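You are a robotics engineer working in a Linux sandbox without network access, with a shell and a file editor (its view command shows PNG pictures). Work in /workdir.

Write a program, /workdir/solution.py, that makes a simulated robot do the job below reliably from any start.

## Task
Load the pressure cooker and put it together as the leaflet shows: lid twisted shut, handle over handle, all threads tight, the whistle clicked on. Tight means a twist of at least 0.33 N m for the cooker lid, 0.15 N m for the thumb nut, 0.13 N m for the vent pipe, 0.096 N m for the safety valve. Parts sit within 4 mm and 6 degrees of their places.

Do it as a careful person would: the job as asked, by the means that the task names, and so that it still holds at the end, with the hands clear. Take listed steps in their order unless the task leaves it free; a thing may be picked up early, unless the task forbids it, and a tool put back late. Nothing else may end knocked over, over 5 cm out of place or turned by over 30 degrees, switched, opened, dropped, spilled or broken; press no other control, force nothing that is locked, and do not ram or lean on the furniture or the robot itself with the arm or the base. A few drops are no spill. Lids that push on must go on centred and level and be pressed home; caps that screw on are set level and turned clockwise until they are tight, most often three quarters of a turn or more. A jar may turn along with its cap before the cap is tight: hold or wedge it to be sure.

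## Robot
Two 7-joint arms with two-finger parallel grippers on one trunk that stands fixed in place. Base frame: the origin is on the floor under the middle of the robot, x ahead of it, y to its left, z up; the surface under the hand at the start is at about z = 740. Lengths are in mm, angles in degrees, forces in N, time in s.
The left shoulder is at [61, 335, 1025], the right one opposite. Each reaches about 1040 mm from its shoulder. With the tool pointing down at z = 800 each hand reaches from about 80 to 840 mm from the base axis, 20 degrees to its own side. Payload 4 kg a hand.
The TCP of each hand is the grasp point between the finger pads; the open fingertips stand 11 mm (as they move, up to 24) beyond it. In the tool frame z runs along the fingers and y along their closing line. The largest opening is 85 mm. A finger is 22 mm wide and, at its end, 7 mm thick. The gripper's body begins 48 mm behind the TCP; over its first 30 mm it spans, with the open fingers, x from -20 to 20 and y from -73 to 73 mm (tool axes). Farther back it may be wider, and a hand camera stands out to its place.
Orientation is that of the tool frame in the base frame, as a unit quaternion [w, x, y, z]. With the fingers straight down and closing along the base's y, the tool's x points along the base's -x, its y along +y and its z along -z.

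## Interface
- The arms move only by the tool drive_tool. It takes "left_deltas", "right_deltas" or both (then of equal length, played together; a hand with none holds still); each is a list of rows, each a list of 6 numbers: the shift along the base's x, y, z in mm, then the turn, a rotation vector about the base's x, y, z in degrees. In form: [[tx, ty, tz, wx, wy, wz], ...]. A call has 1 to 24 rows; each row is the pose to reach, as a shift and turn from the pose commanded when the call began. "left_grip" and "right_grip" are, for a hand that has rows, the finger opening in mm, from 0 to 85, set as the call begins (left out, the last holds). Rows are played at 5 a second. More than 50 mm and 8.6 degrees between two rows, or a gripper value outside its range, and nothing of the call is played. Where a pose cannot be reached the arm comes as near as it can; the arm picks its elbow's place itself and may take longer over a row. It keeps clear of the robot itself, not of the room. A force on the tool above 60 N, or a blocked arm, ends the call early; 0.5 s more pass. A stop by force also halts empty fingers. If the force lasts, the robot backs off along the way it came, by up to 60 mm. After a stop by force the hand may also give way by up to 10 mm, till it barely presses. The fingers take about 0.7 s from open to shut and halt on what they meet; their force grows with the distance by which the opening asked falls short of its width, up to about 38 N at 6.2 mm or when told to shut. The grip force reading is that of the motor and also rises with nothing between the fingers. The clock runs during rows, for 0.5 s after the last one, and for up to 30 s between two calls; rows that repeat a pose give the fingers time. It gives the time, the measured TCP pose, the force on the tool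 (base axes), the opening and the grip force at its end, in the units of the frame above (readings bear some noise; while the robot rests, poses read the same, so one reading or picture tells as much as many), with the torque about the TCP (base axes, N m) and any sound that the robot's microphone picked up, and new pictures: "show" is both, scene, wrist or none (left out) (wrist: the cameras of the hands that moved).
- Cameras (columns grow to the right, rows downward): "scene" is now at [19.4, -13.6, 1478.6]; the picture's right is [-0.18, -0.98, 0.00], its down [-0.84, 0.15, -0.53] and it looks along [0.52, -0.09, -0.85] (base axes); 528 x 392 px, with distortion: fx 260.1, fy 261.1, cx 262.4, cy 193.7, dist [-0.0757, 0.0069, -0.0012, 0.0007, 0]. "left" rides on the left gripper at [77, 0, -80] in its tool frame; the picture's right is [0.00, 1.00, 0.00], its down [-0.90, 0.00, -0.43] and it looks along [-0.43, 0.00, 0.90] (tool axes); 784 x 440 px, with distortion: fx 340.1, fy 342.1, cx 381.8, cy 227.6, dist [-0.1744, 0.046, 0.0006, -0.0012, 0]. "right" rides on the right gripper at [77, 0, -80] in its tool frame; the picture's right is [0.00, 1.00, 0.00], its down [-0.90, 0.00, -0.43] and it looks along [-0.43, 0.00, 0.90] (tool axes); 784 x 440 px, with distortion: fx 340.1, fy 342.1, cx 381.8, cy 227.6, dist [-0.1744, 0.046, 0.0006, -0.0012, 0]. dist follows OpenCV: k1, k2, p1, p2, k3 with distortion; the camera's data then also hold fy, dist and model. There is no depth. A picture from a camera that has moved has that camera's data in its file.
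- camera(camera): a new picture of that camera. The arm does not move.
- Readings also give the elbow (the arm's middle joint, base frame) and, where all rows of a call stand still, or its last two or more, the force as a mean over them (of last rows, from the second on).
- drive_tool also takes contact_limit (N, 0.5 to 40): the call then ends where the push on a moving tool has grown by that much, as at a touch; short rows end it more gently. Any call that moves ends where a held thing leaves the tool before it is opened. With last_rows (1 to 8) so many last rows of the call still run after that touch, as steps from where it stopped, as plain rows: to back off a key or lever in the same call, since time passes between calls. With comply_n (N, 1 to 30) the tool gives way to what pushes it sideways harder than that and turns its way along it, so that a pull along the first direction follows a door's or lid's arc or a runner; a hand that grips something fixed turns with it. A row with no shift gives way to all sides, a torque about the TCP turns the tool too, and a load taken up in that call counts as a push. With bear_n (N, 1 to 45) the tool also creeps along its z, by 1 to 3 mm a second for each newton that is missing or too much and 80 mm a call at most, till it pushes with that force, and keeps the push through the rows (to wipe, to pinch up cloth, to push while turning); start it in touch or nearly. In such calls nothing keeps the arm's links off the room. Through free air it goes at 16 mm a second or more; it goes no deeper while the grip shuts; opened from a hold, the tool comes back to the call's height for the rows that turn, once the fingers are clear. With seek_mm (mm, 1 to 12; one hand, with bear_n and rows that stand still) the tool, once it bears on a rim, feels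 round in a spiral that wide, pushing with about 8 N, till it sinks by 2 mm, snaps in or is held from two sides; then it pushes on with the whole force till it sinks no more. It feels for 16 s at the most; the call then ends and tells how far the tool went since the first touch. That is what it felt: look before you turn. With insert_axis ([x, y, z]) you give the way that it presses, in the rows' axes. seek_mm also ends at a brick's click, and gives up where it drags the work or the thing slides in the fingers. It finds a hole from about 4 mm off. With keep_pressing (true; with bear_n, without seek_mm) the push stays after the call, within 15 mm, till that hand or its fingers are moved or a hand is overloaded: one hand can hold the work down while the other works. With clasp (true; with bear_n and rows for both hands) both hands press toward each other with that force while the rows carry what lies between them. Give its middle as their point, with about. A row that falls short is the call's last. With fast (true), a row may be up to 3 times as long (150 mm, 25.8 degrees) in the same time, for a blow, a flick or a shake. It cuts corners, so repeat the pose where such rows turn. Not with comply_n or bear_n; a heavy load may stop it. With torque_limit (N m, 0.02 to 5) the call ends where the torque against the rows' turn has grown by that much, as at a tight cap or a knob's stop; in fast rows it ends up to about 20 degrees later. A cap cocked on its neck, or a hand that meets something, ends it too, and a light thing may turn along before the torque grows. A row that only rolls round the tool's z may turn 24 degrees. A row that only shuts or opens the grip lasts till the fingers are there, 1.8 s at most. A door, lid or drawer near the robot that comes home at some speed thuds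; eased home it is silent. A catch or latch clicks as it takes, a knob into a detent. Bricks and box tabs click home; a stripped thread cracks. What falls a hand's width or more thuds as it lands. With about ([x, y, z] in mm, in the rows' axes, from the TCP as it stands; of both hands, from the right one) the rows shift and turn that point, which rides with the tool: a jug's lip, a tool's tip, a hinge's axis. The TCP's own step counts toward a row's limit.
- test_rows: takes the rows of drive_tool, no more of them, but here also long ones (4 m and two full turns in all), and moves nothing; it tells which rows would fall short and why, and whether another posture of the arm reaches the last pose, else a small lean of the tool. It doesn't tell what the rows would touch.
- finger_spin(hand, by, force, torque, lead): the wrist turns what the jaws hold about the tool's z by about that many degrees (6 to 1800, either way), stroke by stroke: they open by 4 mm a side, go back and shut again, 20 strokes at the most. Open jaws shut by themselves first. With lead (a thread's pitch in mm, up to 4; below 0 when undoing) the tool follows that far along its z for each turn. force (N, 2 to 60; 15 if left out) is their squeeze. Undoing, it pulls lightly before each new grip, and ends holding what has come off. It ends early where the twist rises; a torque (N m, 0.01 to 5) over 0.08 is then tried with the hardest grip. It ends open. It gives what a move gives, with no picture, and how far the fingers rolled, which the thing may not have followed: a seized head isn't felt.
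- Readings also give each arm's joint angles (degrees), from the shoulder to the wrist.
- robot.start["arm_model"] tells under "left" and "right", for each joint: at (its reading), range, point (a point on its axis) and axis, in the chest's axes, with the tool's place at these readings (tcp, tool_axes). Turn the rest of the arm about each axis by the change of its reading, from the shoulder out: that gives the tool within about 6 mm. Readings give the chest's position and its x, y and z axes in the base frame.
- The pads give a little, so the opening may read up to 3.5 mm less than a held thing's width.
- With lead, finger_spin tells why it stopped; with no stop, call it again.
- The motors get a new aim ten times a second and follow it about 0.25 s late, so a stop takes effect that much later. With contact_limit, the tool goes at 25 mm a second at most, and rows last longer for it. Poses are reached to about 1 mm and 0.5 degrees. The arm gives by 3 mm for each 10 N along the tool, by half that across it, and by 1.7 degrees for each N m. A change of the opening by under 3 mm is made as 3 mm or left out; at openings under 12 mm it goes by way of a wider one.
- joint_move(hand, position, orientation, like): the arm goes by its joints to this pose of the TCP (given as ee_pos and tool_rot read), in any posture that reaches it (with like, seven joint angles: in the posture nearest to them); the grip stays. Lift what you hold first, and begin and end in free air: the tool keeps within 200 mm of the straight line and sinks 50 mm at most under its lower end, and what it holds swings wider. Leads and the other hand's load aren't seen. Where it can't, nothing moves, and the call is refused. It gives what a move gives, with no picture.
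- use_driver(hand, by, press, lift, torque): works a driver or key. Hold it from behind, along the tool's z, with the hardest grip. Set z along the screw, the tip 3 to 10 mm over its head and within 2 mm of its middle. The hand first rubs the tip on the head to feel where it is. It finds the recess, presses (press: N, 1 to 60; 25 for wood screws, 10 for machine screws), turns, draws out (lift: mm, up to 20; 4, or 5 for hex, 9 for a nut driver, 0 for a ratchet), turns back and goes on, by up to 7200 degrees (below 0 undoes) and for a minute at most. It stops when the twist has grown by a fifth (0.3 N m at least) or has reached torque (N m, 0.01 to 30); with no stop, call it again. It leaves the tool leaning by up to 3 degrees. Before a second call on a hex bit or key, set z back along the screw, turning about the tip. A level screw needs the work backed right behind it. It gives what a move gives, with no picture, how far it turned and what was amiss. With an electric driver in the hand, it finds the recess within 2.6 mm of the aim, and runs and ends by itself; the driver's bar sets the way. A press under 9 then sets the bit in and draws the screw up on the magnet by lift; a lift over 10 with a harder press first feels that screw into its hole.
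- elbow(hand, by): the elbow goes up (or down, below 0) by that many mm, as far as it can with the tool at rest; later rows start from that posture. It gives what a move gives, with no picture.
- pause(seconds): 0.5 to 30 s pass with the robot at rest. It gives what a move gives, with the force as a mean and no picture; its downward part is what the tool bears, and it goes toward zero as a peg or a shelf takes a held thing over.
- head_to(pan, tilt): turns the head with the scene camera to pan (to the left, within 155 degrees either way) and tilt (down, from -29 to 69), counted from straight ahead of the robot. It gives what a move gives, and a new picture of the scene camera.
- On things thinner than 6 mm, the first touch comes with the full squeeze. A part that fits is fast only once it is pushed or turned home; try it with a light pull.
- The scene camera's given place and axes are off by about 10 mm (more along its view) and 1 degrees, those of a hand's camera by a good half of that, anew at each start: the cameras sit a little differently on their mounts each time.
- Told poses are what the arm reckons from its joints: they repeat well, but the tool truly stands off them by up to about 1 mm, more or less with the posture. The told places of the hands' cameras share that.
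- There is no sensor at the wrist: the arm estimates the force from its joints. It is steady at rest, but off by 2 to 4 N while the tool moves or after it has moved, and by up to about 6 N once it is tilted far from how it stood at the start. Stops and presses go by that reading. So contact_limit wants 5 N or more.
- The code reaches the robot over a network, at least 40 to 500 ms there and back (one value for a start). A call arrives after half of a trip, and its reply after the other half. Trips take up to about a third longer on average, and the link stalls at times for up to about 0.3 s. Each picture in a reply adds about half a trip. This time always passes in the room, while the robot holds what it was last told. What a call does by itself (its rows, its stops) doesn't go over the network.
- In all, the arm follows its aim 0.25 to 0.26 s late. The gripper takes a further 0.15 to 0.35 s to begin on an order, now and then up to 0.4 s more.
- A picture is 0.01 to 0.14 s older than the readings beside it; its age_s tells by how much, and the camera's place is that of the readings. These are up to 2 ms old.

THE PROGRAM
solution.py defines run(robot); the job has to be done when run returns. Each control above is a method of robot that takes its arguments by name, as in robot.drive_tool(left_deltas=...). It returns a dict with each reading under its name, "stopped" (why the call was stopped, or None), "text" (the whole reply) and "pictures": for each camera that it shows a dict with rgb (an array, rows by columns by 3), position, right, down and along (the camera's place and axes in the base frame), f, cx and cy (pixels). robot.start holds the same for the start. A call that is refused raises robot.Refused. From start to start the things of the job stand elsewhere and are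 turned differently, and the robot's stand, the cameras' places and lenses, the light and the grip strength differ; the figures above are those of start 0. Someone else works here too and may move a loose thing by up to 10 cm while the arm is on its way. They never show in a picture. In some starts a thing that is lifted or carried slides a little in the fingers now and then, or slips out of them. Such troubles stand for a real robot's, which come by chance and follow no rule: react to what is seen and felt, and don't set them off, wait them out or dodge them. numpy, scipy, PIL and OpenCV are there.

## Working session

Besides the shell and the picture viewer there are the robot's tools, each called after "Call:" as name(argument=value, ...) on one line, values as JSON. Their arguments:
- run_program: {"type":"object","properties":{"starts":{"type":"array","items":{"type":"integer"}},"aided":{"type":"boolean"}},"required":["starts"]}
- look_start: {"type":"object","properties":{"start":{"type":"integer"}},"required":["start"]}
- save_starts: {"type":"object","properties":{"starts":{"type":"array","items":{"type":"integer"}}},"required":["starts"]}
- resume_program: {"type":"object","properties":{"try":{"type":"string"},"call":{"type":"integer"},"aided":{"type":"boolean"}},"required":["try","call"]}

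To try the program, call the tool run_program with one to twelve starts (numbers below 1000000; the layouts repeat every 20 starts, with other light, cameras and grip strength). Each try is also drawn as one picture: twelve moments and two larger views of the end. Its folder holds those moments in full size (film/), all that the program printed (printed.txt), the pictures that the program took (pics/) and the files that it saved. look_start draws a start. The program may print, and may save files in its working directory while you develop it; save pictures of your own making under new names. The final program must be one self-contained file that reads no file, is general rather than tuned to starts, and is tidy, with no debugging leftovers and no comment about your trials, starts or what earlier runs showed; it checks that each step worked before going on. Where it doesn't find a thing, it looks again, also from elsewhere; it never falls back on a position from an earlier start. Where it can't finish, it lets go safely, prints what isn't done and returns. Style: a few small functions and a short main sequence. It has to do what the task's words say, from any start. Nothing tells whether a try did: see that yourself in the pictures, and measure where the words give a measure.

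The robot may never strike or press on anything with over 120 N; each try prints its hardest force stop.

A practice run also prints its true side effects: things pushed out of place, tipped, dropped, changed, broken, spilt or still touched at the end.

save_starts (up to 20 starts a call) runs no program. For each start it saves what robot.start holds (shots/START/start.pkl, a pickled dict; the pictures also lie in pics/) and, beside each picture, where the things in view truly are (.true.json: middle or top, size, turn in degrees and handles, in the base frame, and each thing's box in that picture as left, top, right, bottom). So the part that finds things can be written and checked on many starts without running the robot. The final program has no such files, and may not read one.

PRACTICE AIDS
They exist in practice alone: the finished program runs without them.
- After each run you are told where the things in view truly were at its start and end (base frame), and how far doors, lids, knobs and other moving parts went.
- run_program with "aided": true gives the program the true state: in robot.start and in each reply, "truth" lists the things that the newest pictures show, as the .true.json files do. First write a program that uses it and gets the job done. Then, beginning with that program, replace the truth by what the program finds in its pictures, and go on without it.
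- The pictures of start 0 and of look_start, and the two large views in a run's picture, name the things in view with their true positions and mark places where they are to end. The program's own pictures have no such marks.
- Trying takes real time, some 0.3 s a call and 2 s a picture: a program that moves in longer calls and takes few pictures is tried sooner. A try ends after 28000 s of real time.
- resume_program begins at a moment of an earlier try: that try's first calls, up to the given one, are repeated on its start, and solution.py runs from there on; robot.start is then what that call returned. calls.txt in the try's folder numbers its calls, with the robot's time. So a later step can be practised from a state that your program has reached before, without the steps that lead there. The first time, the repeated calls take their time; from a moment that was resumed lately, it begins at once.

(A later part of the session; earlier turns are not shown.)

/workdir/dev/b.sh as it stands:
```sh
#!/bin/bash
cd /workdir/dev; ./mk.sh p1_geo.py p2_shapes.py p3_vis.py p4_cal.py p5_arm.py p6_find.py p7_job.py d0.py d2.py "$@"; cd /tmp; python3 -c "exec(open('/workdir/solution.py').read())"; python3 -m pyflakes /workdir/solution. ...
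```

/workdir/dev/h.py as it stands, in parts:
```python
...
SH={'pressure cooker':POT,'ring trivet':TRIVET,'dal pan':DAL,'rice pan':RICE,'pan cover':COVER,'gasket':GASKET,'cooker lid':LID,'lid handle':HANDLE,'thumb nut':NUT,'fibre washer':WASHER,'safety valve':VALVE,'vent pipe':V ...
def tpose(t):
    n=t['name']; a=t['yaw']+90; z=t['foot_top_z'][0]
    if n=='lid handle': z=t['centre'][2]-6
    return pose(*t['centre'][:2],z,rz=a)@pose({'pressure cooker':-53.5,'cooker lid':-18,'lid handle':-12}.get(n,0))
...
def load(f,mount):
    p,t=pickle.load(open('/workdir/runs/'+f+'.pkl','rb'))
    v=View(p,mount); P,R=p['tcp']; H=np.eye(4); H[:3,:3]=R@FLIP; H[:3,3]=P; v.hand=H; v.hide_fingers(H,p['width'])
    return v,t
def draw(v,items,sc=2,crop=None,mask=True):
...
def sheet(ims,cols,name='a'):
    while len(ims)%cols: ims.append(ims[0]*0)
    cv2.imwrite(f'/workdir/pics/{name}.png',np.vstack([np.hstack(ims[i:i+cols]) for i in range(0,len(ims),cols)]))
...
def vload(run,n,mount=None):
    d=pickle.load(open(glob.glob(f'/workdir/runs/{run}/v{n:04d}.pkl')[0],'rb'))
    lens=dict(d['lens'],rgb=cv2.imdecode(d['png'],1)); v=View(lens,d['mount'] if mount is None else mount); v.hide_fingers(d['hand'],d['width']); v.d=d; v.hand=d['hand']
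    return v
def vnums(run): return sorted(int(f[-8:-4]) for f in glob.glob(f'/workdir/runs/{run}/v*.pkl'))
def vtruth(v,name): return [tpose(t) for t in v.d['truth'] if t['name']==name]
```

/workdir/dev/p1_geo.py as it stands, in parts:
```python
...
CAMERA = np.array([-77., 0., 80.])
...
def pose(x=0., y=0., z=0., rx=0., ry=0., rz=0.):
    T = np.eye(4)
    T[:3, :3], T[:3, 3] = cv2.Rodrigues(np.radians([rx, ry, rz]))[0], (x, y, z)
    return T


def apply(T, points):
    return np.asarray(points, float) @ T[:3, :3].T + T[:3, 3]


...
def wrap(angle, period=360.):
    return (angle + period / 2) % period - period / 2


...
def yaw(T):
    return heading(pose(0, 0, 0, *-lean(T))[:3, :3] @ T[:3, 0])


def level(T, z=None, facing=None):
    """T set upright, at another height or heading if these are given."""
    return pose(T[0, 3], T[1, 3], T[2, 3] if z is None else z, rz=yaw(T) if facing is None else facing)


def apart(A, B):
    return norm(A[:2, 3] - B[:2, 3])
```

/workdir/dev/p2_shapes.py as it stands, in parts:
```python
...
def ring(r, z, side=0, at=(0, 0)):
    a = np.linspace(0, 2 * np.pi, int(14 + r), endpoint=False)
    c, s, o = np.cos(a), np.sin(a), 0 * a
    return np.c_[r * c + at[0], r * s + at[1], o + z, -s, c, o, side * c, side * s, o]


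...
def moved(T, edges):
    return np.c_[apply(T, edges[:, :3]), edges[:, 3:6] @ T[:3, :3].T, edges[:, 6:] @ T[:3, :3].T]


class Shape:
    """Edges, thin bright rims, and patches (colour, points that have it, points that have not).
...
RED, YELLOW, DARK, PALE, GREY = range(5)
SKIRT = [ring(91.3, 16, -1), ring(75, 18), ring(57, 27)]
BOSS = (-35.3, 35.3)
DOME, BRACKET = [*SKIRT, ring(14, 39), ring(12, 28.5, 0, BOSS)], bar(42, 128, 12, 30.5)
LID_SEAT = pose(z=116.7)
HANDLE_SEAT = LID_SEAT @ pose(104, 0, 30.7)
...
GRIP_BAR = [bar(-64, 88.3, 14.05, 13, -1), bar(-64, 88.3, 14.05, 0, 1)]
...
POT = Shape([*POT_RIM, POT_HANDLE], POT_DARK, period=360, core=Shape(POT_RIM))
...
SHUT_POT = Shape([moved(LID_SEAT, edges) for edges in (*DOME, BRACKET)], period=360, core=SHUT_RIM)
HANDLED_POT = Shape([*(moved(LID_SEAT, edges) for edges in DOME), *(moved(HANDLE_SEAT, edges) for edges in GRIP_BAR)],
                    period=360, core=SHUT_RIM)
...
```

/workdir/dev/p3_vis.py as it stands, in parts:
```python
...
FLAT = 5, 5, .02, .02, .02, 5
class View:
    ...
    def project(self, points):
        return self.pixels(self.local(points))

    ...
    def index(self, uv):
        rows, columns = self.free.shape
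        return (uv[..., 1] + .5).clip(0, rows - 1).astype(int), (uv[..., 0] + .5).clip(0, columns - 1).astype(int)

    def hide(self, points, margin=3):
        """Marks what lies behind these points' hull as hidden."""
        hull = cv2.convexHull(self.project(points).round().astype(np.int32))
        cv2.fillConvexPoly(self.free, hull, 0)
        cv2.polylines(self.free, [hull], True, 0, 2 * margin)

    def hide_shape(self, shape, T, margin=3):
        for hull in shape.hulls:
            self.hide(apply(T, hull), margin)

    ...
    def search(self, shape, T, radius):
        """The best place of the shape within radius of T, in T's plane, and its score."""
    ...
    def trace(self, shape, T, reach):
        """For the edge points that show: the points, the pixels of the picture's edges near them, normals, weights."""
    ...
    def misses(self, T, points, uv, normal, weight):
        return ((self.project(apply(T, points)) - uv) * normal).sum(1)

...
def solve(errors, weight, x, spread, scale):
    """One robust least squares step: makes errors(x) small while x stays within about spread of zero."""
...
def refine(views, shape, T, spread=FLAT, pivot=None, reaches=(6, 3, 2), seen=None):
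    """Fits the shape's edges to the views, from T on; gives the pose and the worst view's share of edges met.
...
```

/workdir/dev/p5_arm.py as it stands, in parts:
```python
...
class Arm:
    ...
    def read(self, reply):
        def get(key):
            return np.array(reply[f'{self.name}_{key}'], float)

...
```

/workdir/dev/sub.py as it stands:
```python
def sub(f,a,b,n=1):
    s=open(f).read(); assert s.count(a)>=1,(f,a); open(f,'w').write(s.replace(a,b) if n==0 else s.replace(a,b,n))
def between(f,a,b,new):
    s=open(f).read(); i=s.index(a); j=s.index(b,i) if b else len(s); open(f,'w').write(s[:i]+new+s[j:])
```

```bash
cd /workdir/runs; sed -n '/== handle/,$p' 026_start51/dev.txt | grep '==\|slip\|spin\|!\|spot\|push\|press \|snap\|after' | cut -c1-140; grep '^cal' 02[56]_start*/dev.txt | cut -c1-150; for s in 40 38 47 51; do sed -n '1,/== lid/p' 026_start$s/dev.txt | grep 'inspect\|!' | sed 's/|.*//' | tr '\n' ' '; echo; done
```

```text
== handle #201 t321
  slip (0, 0) gap 0.8 [-0.3 -0.3  0.7] [-0.3 -0.4  0.8]
== thumb nut #223 t355
  slip (0, 0) gap 6.6 [-0.8  0.7  0.7] [ 0.8 -0.3  6.6]
  spin [1800, 10, 0.06] 840.0  [528.6 -74.2 929.8] y-37.1 t0.8 [-39.  160.6]
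  spin [1800, 10, 0.06] 720.0  [528.8 -74.0 927.4] y-36.8 t0.4 [-40.4 159.9]
  spin [1800, 10, 0.06] 579.0 t rose to the torque asked for [528.7 -74.2 925.4] y138.3 t0.6 [-4.3 -0.4]
  spin [12, 60, 0.2] 12.0  [528.6 -74.0 925.5] y126.5 t0.8 [-6.9 10.3]
  spin [12, 60, 0.2] 1.0 t rose to the torque asked for [528.4 -73.7 925.6] y118.4 t0.5 [-8.7 17.5]
  after [('pressure cooker', -98.0), ('cooker lid', -98.0), ('cooker pans tray', -87.0)]
== thumb nut #251 t619
  !measure #255: the thumb nut is not where it was
  !pick #255: the thumb nut is not where it was
  spot 260 thumb nut 15 None
  spot 260 thumb nut 140 [481.2 298.7 744.0] y-0.0 t0.0 err [ 0.2 -0.3 -0. ]
  slip (0, 0) gap 7.5 [-0.2  0.8  0.5] [ 1.2 -0.   7.5]
  spin [1800, 10, 0.06] 830.0  [577.8 -80.9 930.7] y-27.9 t0.6 [-30.9 159.5]
  spin [1800, 10, 0.06] 900.0  [578.3 -80.7 928.9] y-27.8 t0.8 [-30.9 159.2]
  spin [1800, 10, 0.06] 424.0 t rose to the torque asked for [577.6 -81.1 928.7] y143.7 t0.9 [-1.5 -3. ]
  spin [12, 60, 0.2] 12.0  [577.5 -81.0 928.7] y131.8 t0.9 [-3.7  8.4]
  spin [12, 60, 0.2] 1.0 t rose to the torque asked for [577.6 -81.2 928.9] y121.3 t0.7 [-5.6 18.2]
  after [('pressure cooker', -98.0), ('cooker lid', -98.0), ('cooker pans tray', -87.0)]
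== washer #288 t872
  slip (0, 0) gap 12.0 [-0.6  0.7  0.3] [-0.  -0.3 12. ]
  slip (0.8, 0) gap 1.9 [-0.7  1.   0.8] [1.1 0.7 1.9]
== washer #315 t910
  slip (0, 0) gap 13.8 [-0.4  1.1 -0.3] [-0.3  0.3 13.8]
  slip (0.8, 0) gap 13.8 [-0.4  1.2  0.1] [ 1.3  0.7 13.8]
  slip (-0.8, 0) gap 13.5 [-0.6  1.8  0.9] [-0.2 -0.7 13.5]
  slip (0, 0.7) gap 13.8 [0.2 1.3 0.8] [-0.4  1.  13.8]
  slip (0, -0.7) gap 13.6 [0.  1.  0.2] [-0.3 -0.8 13.6]
  slip (1.6, 0) gap 0.9 [0.  0.7 1.3] [ 1.5 -1.2  0.9]
== safety valve #363 t973
  slip (0, 0) gap 10.3 [-0.4  2.1  0. ] [-0.3  0.3 10.3]
  slip (0.8, 0) gap 10.5 [-0.6  1.  -0.5] [ 0.6  0.4 10.5]
  slip (-0.8, 0) gap 10.3 [-0.9  1.1 -0.3] [-1.1 -0.4 10.3]
  slip (0, 0.7) gap 10.4 [-0.8  0.5 -0.2] [ 0.4  0.8 10.4]
  slip (0, -0.7) gap 4.2 [0.  0.9 0.4] [ 0.9 -0.9  4.2]
  spin [1800, 10, 0.06] 860.0  [445.3 -26.7 916.3] y-57.1 t1.1 [-56.9 164.9]
  spin [1800, 10, 0.06] 193.0 t rose to the torque asked for [445.3 -26.8 915.8] y101.4 t1.0 [-17.9  27.4]
  spin [12, 60, 0.14] 1.0 t rose to the torque asked for [445.3 -26.6 915.9] y92.3 t1.0 [-20.3  35.5]
  after [('pressure cooker', -98.0), ('cooker lid', -97.0), ('cooker pans tray', -87.0)]
== vent pipe #409 t1150
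  slip (0, 0) gap 4.2 [ 0.  -0.1 -0.3] [ 0.2 -0.2  4.2]
  spin [1800, 10, 0.06] 980.0  [474.4 -66.8 924.5] y2.5 t0.7 [  65.9 -175.4]
  spin [1800, 10, 0.06] 71.0 t rose to the torque asked for [473.9 -66.6 923.8] y89.9 t0.5 [  39.7 -102.5]
  spin [12, 60, 0.18] 1.0 t rose to the torque asked for [473.9 -66.6 923.8] y84.9 t0.5 [  40.8 -106.9]
  after [('pressure cooker', -98.0), ('cooker lid', -97.0), ('cooker lid tray', -88.0)]
== whistle #437 t1301
  slip (0, 0) gap 1.7 [ 0.4 -0.9  0. ] [-0.5  0.   1.7]
  push [473.8 -67.2 947.1] y-97.4 t0.2 [ 0.  -1.3  3.3]
  push [473.9 -67.2 947.1] y-97.4 t0.2 [-0.7 -2.   6.8]
  push [473.9 -67.1 947.0] y-97.4 t0.3 [-1.3 -2.6 10.2]
  push [474.0 -67.0 946.8] y-97.4 t0.4 [-2.  -3.2 13.8]
  push [474.0 -66.9 946.7] y-97.4 t0.4 [-2.4 -3.5 15.4]
  #461 drive_tool: heard: snap
  push [473.6 -67.2 945.7] y-97.4 t0.4 [-4.  -3.6 17.7]
025_start38/dev.txt:cal left [-0.7 -2.8 -7.1] [-0.22, -0.3, -0.76] [473.3 -20.7 740.0] y12.8 t0.0 err [ 1.4 -0.7  0. ] -0.2
025_start38/dev.txt:cal right [ 1.5  2.3 -4.2] [-0.32, 0.03, -0.12] [471.8 -20.2 740.0] y12.6 t0.0 err [-0.  -0.2  0. ] -0.4
025_start40/dev.txt:cal left [-6.8 -3.3 11.7] [-0.65, -0.58, 0.49] [411.5 -91.5 740.0] y12.4 t0.0 err [-0.  -1.6  0. ] 10.4
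025_start40/dev.txt:cal right [-0.9 -3.2 -0.5] [-0.45, 0.3, 0.14] [412.2 -90.6 740.0] y1.7 t0.0 err [ 0.7 -0.8  0. ] -0.3
025_start45/dev.txt:cal left [ 2.7  1.3 11.4] [0.37, -0.15, -0.57] [430.5 3.3 740.0] y-0.2 t0.0 err [ 0.  -0.7  0. ] -0.2
025_start45/dev.txt:cal right [-6.9 -1.  -9.5] [-0.28, 0.24, -0.22] [430.5 4.3 740.0] y-0.2 t0.0 err [-0.   0.3  0. ] -0.2
025_start47/dev.txt:cal left [ -4.1   1.7 -13.2] [-0.25, -0.21, 0.26] [509.9 -75.3 740.0] y-3.0 t0.0 err [ 0.3 -1.   0. ] 1.0
025_start47/dev.txt:cal right [2.9 0.3 1. ] [0.07, 0.14, 0.49] [487.7 -59.5 740.0] y-5.1 t0.0 err [-1.   0.9  0. ] -0.1
025_start51/dev.txt:cal left [ 4.2  1.4 -7.5] [0.38, 0.03, -0.02] [534.2 -118.5 740.0] y-2.6 t0.0 err [-0.3 -1.3  0. ] 0.4
025_start51/dev.txt:cal right [ 4.6 -1.6  2.4] [0.13, 0.1, 0.29] [476.6 -74.4 740.0] y-3.3 t0.0 err [-1.   0.8  0. ] -0.3
025_start54/dev.txt:cal left [2.4 2.9 3.8] [-0.54, -0.45, -0.38] [613.6 100.0 740.0] y-20.9 t0.0 err [-0.9 -0.2  0. ] -9.9
025_start54/dev.txt:cal right [-3.3  0.7  7.9] [0.19, -0.07, 0.42] [561.6 102.7 740.0] y-10.7 t0.0 err [-0.9  0.5  0. ] 0.3
026_start38/dev.txt:cal left [-0.9 -2.2 -7.2] [-0.12, -0.27, -0.75] [473.1 -20.6 740.0] y15.6 t0.0 err [ 1.3 -0.6  0. ] 2.6
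026_start38/dev.txt:cal right [ 2.1  2.6 -4.2] [-0.25, -0.06, -0.13] [471.6 -20.3 740.0] y12.7 t0.0 err [-0.3 -0.3  0. ] -0.3
026_start40/dev.txt:cal left [-6.8 -3.4 11.6] [-0.7, -0.57, 0.45] [411.5 -91.5 740.0] y13.0 t0.0 err [-0.1 -1.7  0. ] 11.0
026_start40/dev.txt:cal right [-1.1 -2.7 -0.8] [-0.38, 0.36, -0.01] [412.2 -90.6 740.0] y1.9 t0.0 err [ 0.7 -0.7  0. ] -0.1
026_start47/dev.txt:cal left [ -3.9   1.9 -13.2] [-0.21, -0.26, 0.24] [510.1 -75.3 740.0] y-4.0 t0.0 err [ 0.4 -1.   0. ] -0.0
026_start47/dev.txt:cal right [2.8 0.5 0.9] [0.1, 0.12, 0.58] [483.5 -54.5 740.0] y-4.6 t0.0 err [-0.2  0.8  0. ] 0.4
026_start51/dev.txt:cal left [ 4.   1.5 -7.7] [0.37, 0.07, -0.04] [534.2 -118.5 740.0] y-2.6 t0.0 err [-0.3 -1.3  0. ] 0.4
026_start51/dev.txt:cal right [ 4.8 -1.9  2.4] [0.11, 0.06, 0.33] [471.7 -69.4 740.0] y-3.2 t0.0 err [-0.8  0.8  0. ] -0.2
  inspect [0.6 -1.4 0.8] y-12.1 t1.3    inspect [0.8 -0.1 0.4] y0.0 t0.4    inspect [-0.4 2.6 1.4] y0.0 t3.0    inspect [-0.2 1.5 3.0] y-0.0 t1.8    inspect [-0.4 0.1 2.2] y-0.0 t1.3  
  inspect [-0.1 -0.9 0.5] y-20.8 t1.0    inspect [0.9 -2.4 -0.3] y-0.0 t0.6    inspect [0.8 -2.2 -0.9] y-0.0 t0.9    inspect [2.1 -1.8 1.2] y-0.0 t0.9    inspect [-0.5 0.5 1.8] y-0.0 t2.1  
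  inspect [-0.1 -1.2 -0.1] y-6.0 t1.2    inspect [1.6 -2.0 -0.7] y0.0 t0.4    inspect [0.5 -1.0 -1.3] y-0.0 t0.4    inspect [1.1 -0.3 0.5] y-0.0 t0.8    inspect [-0.2 0.2 1.3] y-0.0 t0.5  
  inspect [0.5 -0.1 -0.8] y-8.6 t1.6    inspect [1.5 -1.3 -0.7] y0.0 t0.6    inspect [0.5 -0.2 -1.8] y-0.0 t0.4    inspect [0.3 -0.3 1.3] y0.0 t1.0    inspect [-0.3 0.4 1.4] y-0.0 t2.3  
```

View /workdir/runs/026_start51/film.png

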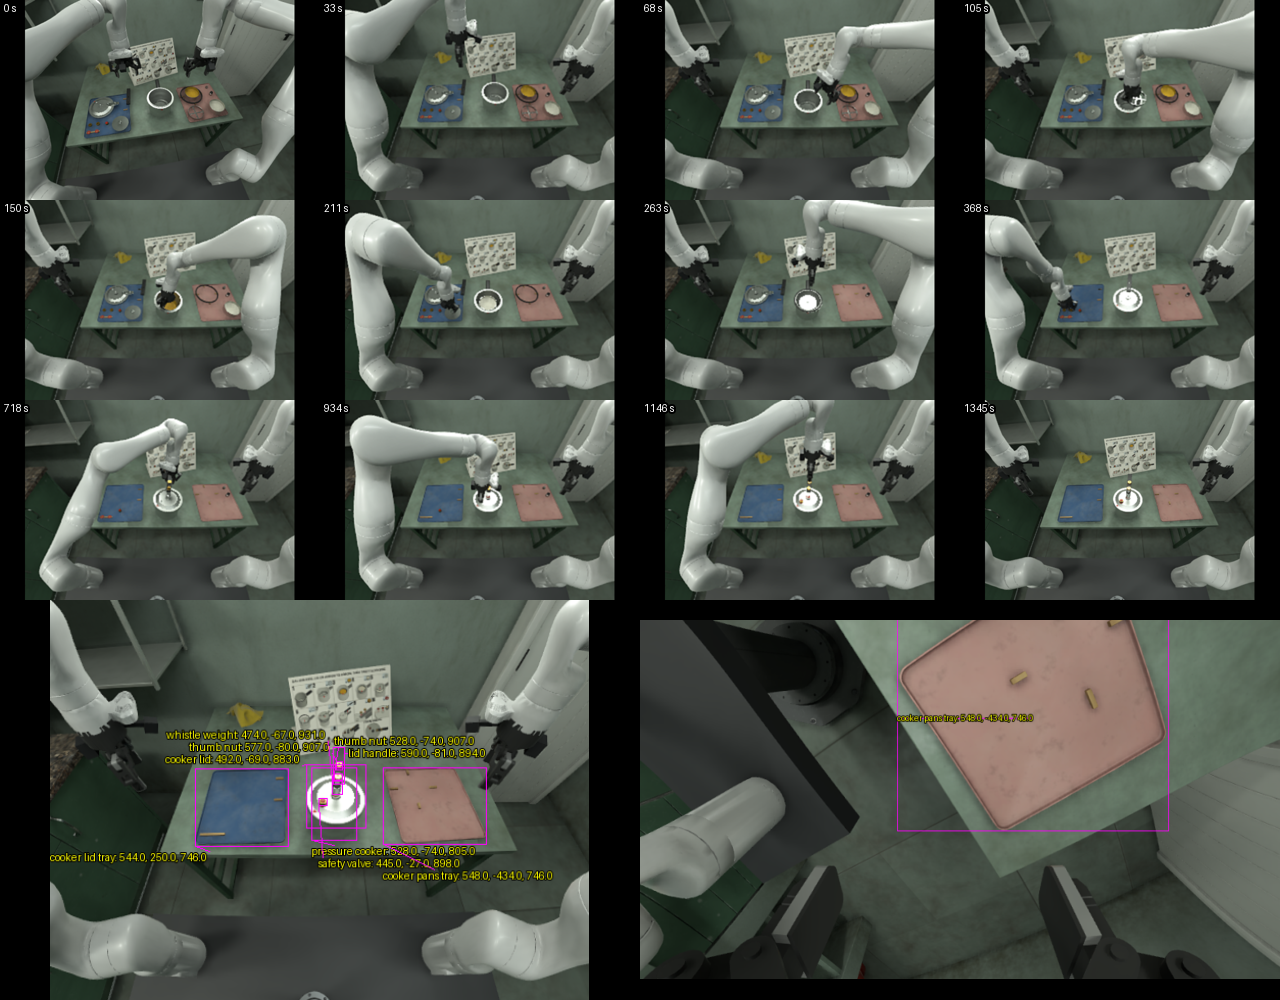

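```bash
cd /workdir/dev; cat > /tmp/a.py <<'E'
exec(open('/workdir/dev/h.py').read())
import re
TN={'thumb nut':'thumb nut','washer':'fibre washer','safety valve':'safety valve','vent pipe':'vent pipe','whistle':'whistle weight'}
for r in ('026_start40','026_start51','026_start38'):
    prev=None
    for n in vnums(r):
        d=pickle.load(open(f'/workdir/runs/{r}/v{n:04d}.pkl','rb'))
        if d['part'] not in TN: prev=None; continue
        v=vload(r,n); sh=SH[TN[d['part']]]; Hd=v.hand@d['held']
        v.hide_shape(sh,Hd,5)
        if prev is None: prev=v; continue
        L=level(vtruth(v,'cooker lid')[0]@inv(LID_SEAT),740)
        P=refine([prev,v],HANDLED_POT,L,(5,5,.02,.02,.02,1),reaches=(10,5,3,2))[0]
        ts=vtruth(v,TN[d['part']]); t=min(ts,key=lambda t:apart(t,Hd)) if ts else Hd*np.nan
        s=inv(P)@Hd; seat=min([(54,0),(104,0),(0,0),BOSS],key=lambda p:norm(s[:2,3]-p))
        R=level(v.hand)[:3,:3]
        # local fit of stud/boss in the first view
        z,rr,top={(54,0):(43.7,0,52.5),(104,0):(43.7,0,52.5),(0,0):(39,14,51.5),BOSS:(28.5,12,41)}[seat]
        S=P@LID_SEAT@pose(*seat)
        loc=Shape([ring(rr,z)]) if rr else Shape([ring(3.4,z)])
        Q,m=refine([prev],loc,S,FLAT,reaches=(4,3,2)); Q2,m2=refine([prev],Shape([ring(2.6,top)]),S,FLAT,reaches=(4,3,2))
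        print(r[-2:],n,d['part'][:6],'held',d['held'][:3,3],'first',prev.d['held'][:2,3],'eheld',(Hd-t)[:3,3]@R,'elid',((P-L)@LID_SEAT@pose(*seat))[:2,3]@R[:2,:2],'boss',((Q-S)[:3,3]@R)[:2],'%.1f'%m,'stud',((Q2-S)[:3,3]@R)[:2],'%.1f'%m2)
        prev=None
ims=[]
for r,n in (('025_start51',20),('025_start47',32)):
    v=vload(r,n); T=vtruth(v,'pressure cooker')[0]; P=refine([v],POT,v.search(POT,T,15)[0])[0]; print(yaw(T),yaw(v.search(POT,T,15)[0]),yaw(P))
    ims+= [draw(v,[(POT,P)],2,(apply(T,[120,0,95]),(500,400))),draw(v,[(POT,refine([v],POT,T)[0])],2,(apply(T,[120,0,95]),(500,400))),draw(v,[],2,(apply(T,[120,0,95]),(500,400)))]
sheet(ims,3)
E
python3 /tmp/a.py; grep -h inspect ../runs/026_start40/dev.txt | head -5 | cut -c1-150
```

```text
40 230 thumb  held [ -0.3   0.3 -26.1] first [-0.4  0.1] eheld [ 0.5  0.7 -0.1] elid [-1.5  1. ] boss [ 0.8 -0.5] 0.9 stud [ 0.2 -0.1] 0.5
40 263 thumb  held [ -0.2   0.4 -25.7] first [0.  0.2] eheld [ 0.   0.7 -0.2] elid [-2.2  1.1] boss [ 1.  -0.8] 0.9 stud [0.6 0.1] 0.5
40 292 washer held [ -1.5   0.3 -22.1] first [-1.2  0.2] eheld [-0.6  0.5  0.5] elid [-0.5  0.3] boss [ 0.1 -0. ] 0.8 stud [0.3 0.1] 0.7
40 314 washer held [ -0.1   0.2 -22.5] first [-0.3  0.1] eheld [-0.5  0.5  0.1] elid [ 0.2 -1. ] boss [ 0. -0.] 0.9 stud [ 0.8 -0.3] 0.8
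40 341 safety held [ -1.    0.3 -25.6] first [-0.7  0.4] eheld [-1.5  0.3 -0.1] elid [ 0.2 -1.1] boss [-0.  -0.2] 0.8 stud [ 0.8 -0.4] 0.6
40 373 vent p held [  0.    0.1 -26.3] first [0.6 0.1] eheld [ 0.2 -0.5  0.5] elid [0.3 1.3] boss [-0.2  0.5] 0.8 stud [ 0.9 -0.3] 0.6
40 400 whistl held [  1.8   0.2 -30.7] first [1.8 0.1] eheld [2.  0.  0.2] elid [2.2 0.7] boss [ 1.9 -0.2] 0.8 stud [ 0.  -0.9] 0.5
51 237 thumb  held [  2.   -0.3 -26. ] first [ 1.9 -0.1] eheld [ 0.7 -0.6 -0.6] elid [-0.1 -0.3] boss [ 0.7 -0.5] 0.8 stud [-0.4 -0.7] 0.6
51 274 thumb  held [ -0.8  -0.2 -26.5] first [-0.8 -0.1] eheld [-0.1 -0.4  0.7] elid [-0.1  0.4] boss [-0.1 -0.9] 0.9 stud [ 0.5 -0.9] 0.7
51 302 washer held [  0.5  -0.1 -22.1] first [ 0.6 -0. ] eheld [-0.4  0.4  0.1] elid [-0.9  0.2] boss [ 0. -0.] 0.9 stud [ 0.4 -0.2] 0.8
51 330 washer held [ -1.   -0.2 -21.9] first [-1.1 -0. ] eheld [-0.1  0.6 -0.5] elid [-1.5  0.3] boss [ 0.7 -1.2] 0.9 stud [0.9 0. ] 0.7
51 377 safety held [ -0.1  -0.2 -26.7] first [-0.2 -0.1] eheld [-1.   0.2 -0.7] elid [-1.4  0.5] boss [ 2.2 -0.8] 0.8 stud [ 2.  -1.7] 0.8
51 424 vent p held [ -0.3  -0.8 -25.8] first [-0.3 -0.8] eheld [-0.4 -1.3  0.3] elid [-0.4 -1. ] boss [-0.7  1.2] 0.9 stud [-0. -0.] 0.6
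51 451 whistl held [ -1.2  -0.4 -31.4] first [-1.2 -0.3] eheld [-0.7 -0.3 -0. ] elid [-0.1 -0.7] boss [1.9 0.3] 0.8 stud [1.3 0.3] 1.0
38 269 thumb  held [  0.8  -1.  -26.5] first [ 0.9 -1. ] eheld [ 1.1 -1.4  0.1] elid [-0.2 -1.6] boss [ 0.9 -0.8] 0.9 stud [ 0.1 -0.3] 0.6
-3.0000000000000004 -3.252432505992374 -2.5159294989776835
-5.0 -6.352577972334983 -5.127569097175356
  inspect [0.6 -1.4 0.8] y-12.1 t1.3 | [412.4 -92.1 744.8] y-10.3 t1.3 err [ 0.4 -1.1  0.8] -0.3
  inspect [0.8 -0.1 0.4] y0.0 t0.4 | [412.6 -90.9 756.4] y1.8 t0.4 err [0.6 0.1 0.4]
  inspect [-0.4 2.6 1.4] y0.0 t3.0 | [411.3 -87.9 795.5] y1.8 t3.0 err [ 0.3  1.1 -1.5] tt2
  inspect [-0.2 1.5 3.0] y-0.0 t1.8 | [411.0 -89.6 835.1] y2.0 t1.8 err [ 0.  -0.6  0.6] tt2
  inspect [-0.4 0.1 2.2] y-0.0 t1.3 | [410.7 -90.6 867.2] y1.8 t1.3 err [-0.3 -0.6  2.2]
```

View /workdir/pics/a.png

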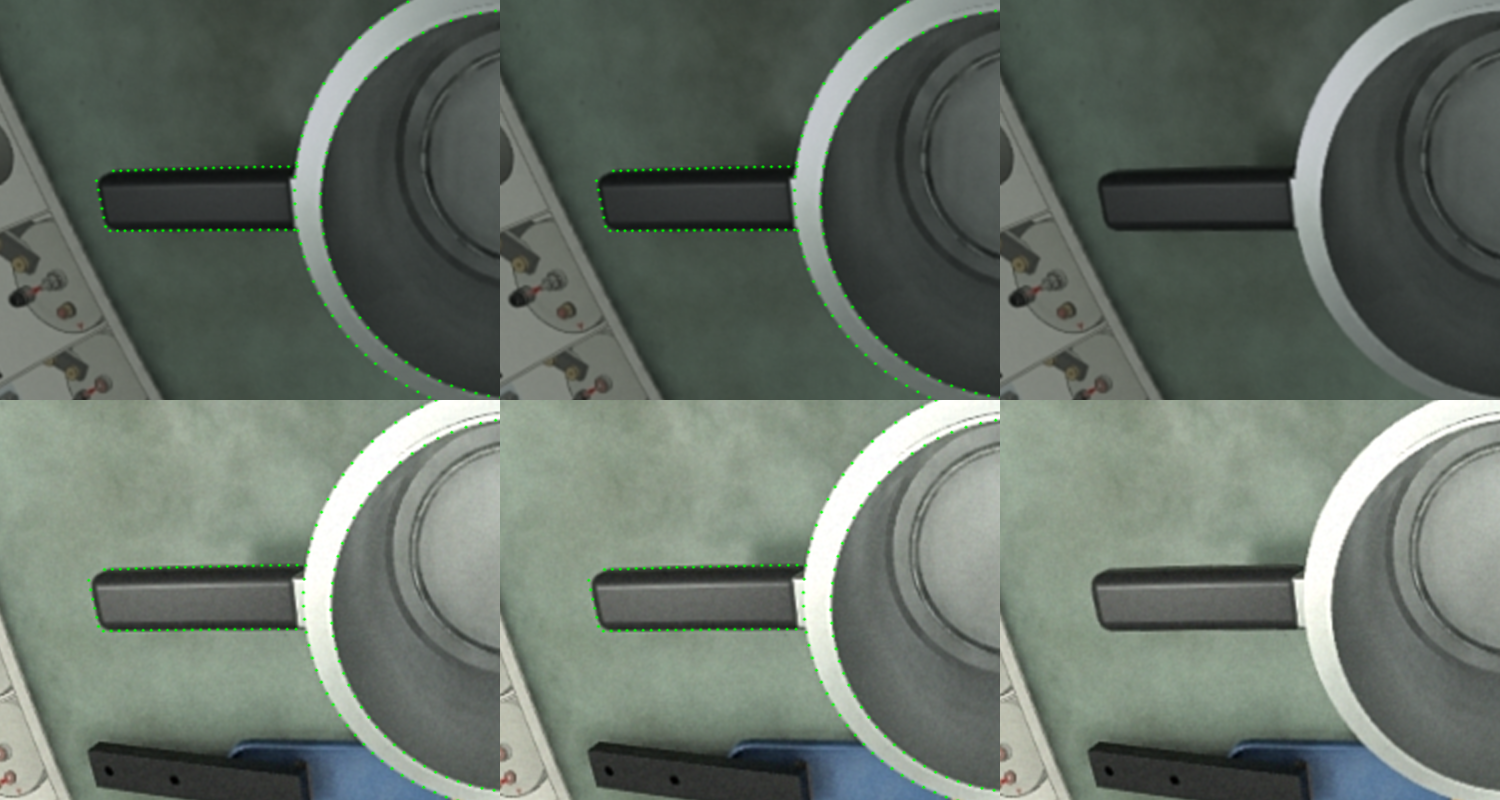

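```bash
cd /workdir/dev; cat > ba.py <<'E'
exec(open('/workdir/dev/h.py').read())
from scipy.optimize import least_squares
from scipy.sparse import lil_matrix
np.set_printoptions(precision=2)
TN={'thumb nut':'thumb nut','washer':'fibre washer','safety valve':'safety valve','vent pipe':'vent pipe','whistle':'whistle weight','handle':'lid handle'}
runs=sys.argv[1:]
# features: name -> (edges in lid frame, centre)
F={'skirt':(ring(91.3,16,-1),(0,0)),'r75':(ring(75,18),(0,0)),'r57':(ring(57,27),(0,0)),'boss':(ring(14,39),(0,0)),'boss2':(ring(12,28.5,0,BOSS),BOSS),
   'stud':(ring(2.6,51.5),(0,0)),'stud2':(ring(2.6,41,0,BOSS),BOSS)}
names=list(F); obs=[]; groups={}; mounts={}
for r in runs:
    for n in vnums(r):
        d=pickle.load(open(f'/workdir/runs/{r}/v{n:04d}.pkl','rb'))
        t=[t for t in d['truth'] if t['name']=='cooker lid' and t['centre'][2]>870]
        if not t or d['part']=='lid' or t[0]['centre'][2]>884.5: continue
        v=vload(r,n); L=level(tpose(t[0])@inv(LID_SEAT),740)
        if apart(v.hand,L)>160: continue
        if d['part']: v.hide_shape(SH[TN[d['part']]],v.hand@d['held'],5)
        on=[q for q in d['truth'] if q['centre'][2]>880 and q['name'] not in('cooker lid',TN.get(d['part']))]
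        handled=any(q['name']=='lid handle' for q in on)
        P,m=refine([v],HANDLED_POT if handled else SHUT_POT,L)
        if m<.55: continue
        for q in on: v.hide_shape(SH[q['name']],tpose(q),2)
        if not handled: v.hide(apply(P@LID_SEAT,BRACKET[:,:3]))
        key=(r,tuple(t[0]['centre']),t[0]['yaw']); g=groups.setdefault(key,[len(groups),P])
        mi=mounts.setdefault((r,d['arm']),len(mounts))
        trs=[v.trace(Shape([F[k][0]]),P@LID_SEAT,2.5) for k in names]
        v.image=v.colours=v.grain=v.free=None; v.lens={k:x for k,x in v.lens.items() if k!='rgb'}
        obs.append((v,g[0],g[1],mi,trs,v.pose.copy(),d['part']))
ND=2*len(names)+2; NG=3*len(groups); NM=6*len(mounts); print(len(obs),'views',len(groups),'groups')
def res(x,o,i):
    v,g,P,mi,trs,base,_=o
    v.pose=pose(*x[ND+NG+NM+3*i:][:3])@base@pose(*x[ND+NG+6*mi:][:6]); a=x[ND+3*g:]; T=P@pose(a[0],a[1],rz=a[2])@LID_SEAT; out=[]
    for j,(k,(pts,uv,nr,w)) in enumerate(zip(names,trs)):
        c=np.array(F[k][1]); q=pts.copy(); d=q[:,:2]-c; q[:,:2]+=d/np.maximum(norm(d,axis=1,keepdims=True),1e-6)*x[2*j]+(x[ND-2:ND] if c.any() else 0); q[:,2]+=x[2*j+1]
        out.append(v.misses(T,q,uv,nr,w)*np.sqrt(w))
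    return np.concatenate(out)
N=ND+NG+NM+3*len(obs); pri=np.r_[[2]*ND,[3]*NG,[.7,.7,1,.1,.1,.1]*len(mounts),[.25]*3*len(obs)]*4
f=lambda x: np.concatenate([res(x,o,i) for i,o in enumerate(obs)]+[x/pri*4])
x=np.zeros(N)
for it in range(4):
    H=np.diag(16/pri**2); b=16*x/pri**2
    for i,o in enumerate(obs):
        idx=np.r_[0:ND,ND+3*o[1]+np.arange(3),ND+NG+6*o[3]+np.arange(6),ND+NG+NM+3*i+np.arange(3)]; e=res(x,o,i); J=[]
        for k in idx:
            y=x.copy(); y[k]+=.01; J.append((res(y,o,i)-e)/.01)
        J=np.array(J).T; w=.25/(1+(e/.6)**2)
        H[np.ix_(idx,idx)]+=J.T@(w[:,None]*J); b[idx]+=J.T@(w*e)
    x-=np.linalg.solve(H,b)
sd=np.sqrt(np.diag(inv(H)))
for j,k in enumerate(names): print(k,'dr dz',x[2*j:2*j+2],sd[2*j:2*j+2])
print('boss2 shift',x[ND-2:ND]); 
for k,i in mounts.items(): print(k,x[ND+NG+6*i:][:6])
E
python3 ba.py 026_start40 026_start51 026_start38 025_start54 026_start47 022_start0 022_start5 022_start13 022_start18
```

```text
118 views 24 groups
skirt dr dz [-1.92  2.7 ] [0.06 0.29]
r75 dr dz [-0.04  0.8 ] [0.05 0.29]
r57 dr dz [0.08 0.59] [0.04 0.29]
boss dr dz [-0.01 -0.11] [0.03 0.3 ]
boss2 dr dz [0.04 0.18] [0.05 0.34]
stud dr dz [0.38 1.13] [0.04 0.3 ]
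stud2 dr dz [0.25 1.33] [0.06 0.35]
boss2 shift [0.9  0.52]
('026_start40', 'left') [-0.16  0.13  0.31  0.02  0.04  0.07]
('026_start40', 'right') [ 0.   -0.23  1.01  0.02 -0.02 -0.01]
('026_start51', 'left') [ 0.09  0.53  0.35  0.05 -0.04 -0.04]
('026_start51', 'right') [ 0.79  0.15  0.19 -0.03  0.08  0.01]
('026_start38', 'left') [ 0.54 -0.39  0.47 -0.08  0.04 -0.03]
('025_start54', 'left') [ 0.03  0.27  0.3   0.09 -0.02  0.02]
('026_start47', 'left') [ 0.08  0.4  -0.07  0.01 -0.01 -0.01]
('022_start0', 'left') [ 0.28  0.26 -0.12  0.06 -0.03 -0.01]
('022_start5', 'left') [-0.1  -0.15  0.36  0.05  0.04  0.02]
('022_start13', 'left') [-0.02  0.04 -0.19 -0.03  0.01  0.01]
('022_start18', 'left') [ 0.01 -0.01  0.18  0.02 -0.02 -0.01]
```

```bash
cd /workdir/dev; python3 - <<'E'
exec(open('sub.py').read())
sub('p2_shapes.py',"SKIRT = [ring(91.3, 16, -1), ring(75, 18), ring(57, 27)]\nBOSS = (-35.3, 35.3)","SKIRT = [ring(89.4, 18.7, -1), ring(75, 18.8), ring(57.1, 27.6)]\nBOSS = (-34.4, 35.8)")
sub('p2_shapes.py',"ring(12, 28.5, 0, BOSS)","ring(12, 28.7, 0, BOSS)")
between('ba.py',"F={","names=","""F={'skirt':(SKIRT[0],(0,0)),'r75':(SKIRT[1],(0,0)),'r57':(SKIRT[2],(0,0)),'boss':(ring(14,39),(0,0)),'boss2':(DOME[4],BOSS),
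   'stud':(ring(3,52.6),(0,0)),'stud2':(ring(3,42.3,0,BOSS),BOSS),'bracket':(BRACKET,None),'handle':(moved(pose(104,0,30.7),GRIP_BAR[0]),None),'handle0':(moved(pose(104,0,30.7),GRIP_BAR[1]),None),
   's54':(ring(3,52.6,0,(54,0)),(54,0)),'s104':(ring(3,52.6,0,(104,0)),(104,0))}
""")
between('ba.py',"        for q in on: v.hide","        key=","""        for q in on:
            if q['name']!='lid handle': v.hide_shape(SH[q['name']],tpose(q),2)
        late={k:v.trace(Shape([F[k][0]]),P@LID_SEAT,2.5) for k in names[7:]}
        for k in ['bracket'] if handled else ['handle','handle0']: late[k]=(*late[k][:3],late[k][3]*0)
        v.hide(apply(P@HANDLE_SEAT,np.vstack(GRIP_BAR)[:,:3]) if handled else apply(P@LID_SEAT,BRACKET[:,:3]))
""")
sub('ba.py',"for k in names]\n","for k in names[:7]]+list(late.values())\n")
sub('ba.py',"ND=2*len(names)+2","ND=4*len(names)")
between('ba.py',"        c=np.array(F[k][1])","        out.append","""        q=pts.copy(); p=x[4*j:4*j+4]
        if F[k][1] is None: q[:,1]+=np.sign(q[:,1])*p[0]; q[:,0]+=p[2]
        else:
            c=np.array(F[k][1]); d=q[:,:2]-c; q[:,:2]+=d/np.maximum(norm(d,axis=1,keepdims=True),1e-6)*p[0]+(p[2:] if c.any() else 0)
        q[:,2]+=p[1]
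""")
between('ba.py',"for j,k in enumerate(names): print",None,"for j,k in enumerate(names): print(k,'dr dz dx dy',x[4*j:4*j+4],sd[4*j:4*j+4])\n")
E
python3 ba.py 026_start40 026_start51 026_start38 025_start54 026_start47 022_start0 022_start5 022_start13 022_start18
cat > ba2.py <<'E'
exec(open('/workdir/dev/h.py').read())
np.set_printoptions(precision=2)
PN={'thumb nut':'thumb nut','fibre washer':'washer','safety valve':'safety valve','vent pipe':'vent pipe','whistle weight':'whistle'}
runs=sys.argv[1:]; D={r:{n:pickle.load(open(f'/workdir/runs/{r}/v{n:04d}.pkl','rb')) for n in vnums(r)} for r in runs}
for name,pn in PN.items():
    sh=SH[name]; E=sh.edges; key=np.c_[E[:,2],norm(E[:,:2],axis=1)>9].round(1); u,lab=np.unique(key,axis=0,return_inverse=True); F=[Shape([E[lab.ravel()==j]]) for j in range(len(u))]
    obs=[]; groups={}
    for r in runs:
        for n,d in D[r].items():
            for t in [t for t in d['truth'] if t['name']==name]:
                T=tpose(t); held=d['part']==pn and apart(T,d['hand'])<6
                if not held and (t['centre'][2]>800 or norm(apply(d['hand'],CAMERA)-T[:3,3])>260): continue
                v=vload(r,n)
                if held: T=v.hand@d['held']; k=(r,n); sz=.5
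                else: T=level(T,752 if 'washer' in name else 744 if T[2,3]>742 else 740); T=v.search(sh,T,3)[0]; k=(r,tuple(t['centre'])); sz=.05
                if not held:
                    T,m=refine([v],sh,T)
                    if m<.6 or v.free[v.index(v.project(T[:3,3]))]==0: continue
                trs=[v.trace(f,T,2.5) for f in F]; g=groups.setdefault(k,[len(groups),T,sz])
                if abs(wrap(yaw(T)-yaw(g[1])))>5: continue
                v.image=v.colours=v.grain=v.free=v.blurred=None; obs.append((v,g[0],g[1],trs,v.pose.copy(),held))
    ND=2*len(F); NG=4*len(groups); N=ND+NG+3*len(obs); pri=np.r_[[2]*ND,np.ravel([[3,3,g[2],3] for g in groups.values()]),[.3]*3*len(obs)]
    def res(x,o,i):
        v,g,P,trs,base,held=o; v.pose=pose(*x[ND+NG+3*i:][:3])@base; a=x[ND+4*g:]; T=P@pose(*a[:3],rz=a[3]); out=[]
        for j,(pts,uv,nr,w) in enumerate(trs):
            q=pts.copy(); q[:,:2]*=1+x[2*j]/F[j].size; q[:,2]+=x[2*j+1]; out.append(v.misses(T,q,uv,nr,w)*np.sqrt(w))
        return np.concatenate(out)
    x=np.zeros(N)
    for it in range(4):
        H=np.diag(1/pri**2); b=x/pri**2
        for i,o in enumerate(obs):
            idx=np.r_[0:ND,ND+4*o[1]+np.arange(4),ND+NG+3*i+np.arange(3)]; e=res(x,o,i); J=[]
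            for k in idx:
                y=x.copy(); y[k]+=.01; J.append((res(y,o,i)-e)/.01)
            J=np.array(J).T; w=.25/(1+(e/.6)**2); H[np.ix_(idx,idx)]+=J.T@(w[:,None]*J); b[idx]+=J.T@(w*e)
        x-=np.linalg.solve(H,b)
    sd=np.sqrt(np.diag(inv(H))); print(name,len(obs),'held',sum(o[5] for o in obs))
    for j,f in enumerate(F): print('   r %.1f z %.1f ->'%(f.size,f.top),x[2*j:2*j+2],sd[2*j:2*j+2])
    sh_=[(level(o[0].hand)[:3,:3].T@o[2][:3,:3]@x[ND+4*o[1]:][:3]) for o in obs if o[5]]; print('   held shift',np.mean(sh_,0))
E
python3 ba2.py 026_start40 026_start51 026_start38 025_start54 026_start47 022_start0 022_start5 022_start13 022_start18 025_start45
```

```text
124 views 24 groups
skirt dr dz dx dy [-0.14  0.23  0.    0.  ] [0.05 0.27 2.   2.  ]
r75 dr dz dx dy [ 0.02 -0.01  0.    0.  ] [0.04 0.27 2.   2.  ]
r57 dr dz dx dy [ 0.03 -0.04  0.    0.  ] [0.03 0.27 2.   2.  ]
boss dr dz dx dy [ 0.   -0.19  0.    0.  ] [0.03 0.28 2.   2.  ]
boss2 dr dz dx dy [ 0.29  0.11  0.34 -0.19] [0.05 0.33 0.09 0.11]
stud dr dz dx dy [0.07 0.06 0.   0.  ] [0.04 0.27 2.   2.  ]
stud2 dr dz dx dy [ 0.05  0.01 -0.17  0.32] [0.06 0.31 0.1  0.12]
bracket dr dz dx dy [-0.28  0.44  0.21  0.  ] [0.04 0.28 0.09 2.  ]
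handle dr dz dx dy [0.07 0.5  0.51 0.  ] [0.1  0.3  0.13 2.  ]
handle0 dr dz dx dy [-0.14  0.98  0.63  0.  ] [0.1  0.36 0.1  2.  ]
s54 dr dz dx dy [-0.37  0.23  0.24  0.26] [0.06 0.29 0.09 0.09]
s104 dr dz dx dy [-0.42  0.48  0.12  0.28] [0.06 0.31 0.11 0.1 ]
thumb nut 43 held 10
   r 12.0 z 0.0 -> [-0.78  1.02] [0.14 0.51]
   r 3.0 z 12.0 -> [-0.05  1.31] [0.04 0.28]
   r 12.0 z 12.0 -> [-0.44  1.4 ] [0.1  0.31]
   held shift [-1.   -0.02  0.01]
fibre washer 56 held 8
   r 12.0 z 0.0 -> [-0.17  1.34] [0.12 0.32]
   r 4.2 z 2.4 -> [0.12 0.73] [0.13 0.29]
   r 12.0 z 2.4 -> [-0.05  0.45] [0.1  0.23]
   held shift [-0.65 -0.02  0.02]
safety valve 34 held 4
   r 10.6 z 0.0 -> [-0.06  0.61] [0.21 0.46]
   r 10.6 z 12.0 -> [0.27 0.65] [0.13 0.32]
   r 8.0 z 15.5 -> [-0.28  0.45] [0.12 0.3 ]
   held shift [-0.42 -0.12 -0.02]
vent pipe 12 held 4
   r 10.6 z 0.0 -> [-0.06 -0.06] [0.33 0.95]
   r 10.6 z 12.8 -> [0.16 0.01] [0.12 0.51]
   r 3.7 z 32.0 -> [0.07 0.44] [0.1  0.42]
   held shift [-0.11  0.09  0.01]
whistle weight 12 held 4
   r 13.0 z 1.5 -> [-0.03 -0.36] [0.25 0.74]
   r 12.0 z 23.0 -> [-0.39  0.47] [0.29 0.65]
   r 10.5 z 32.0 -> [0.1  0.15] [0.2  0.47]
   held shift [-0.44  0.   -0.  ]
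```

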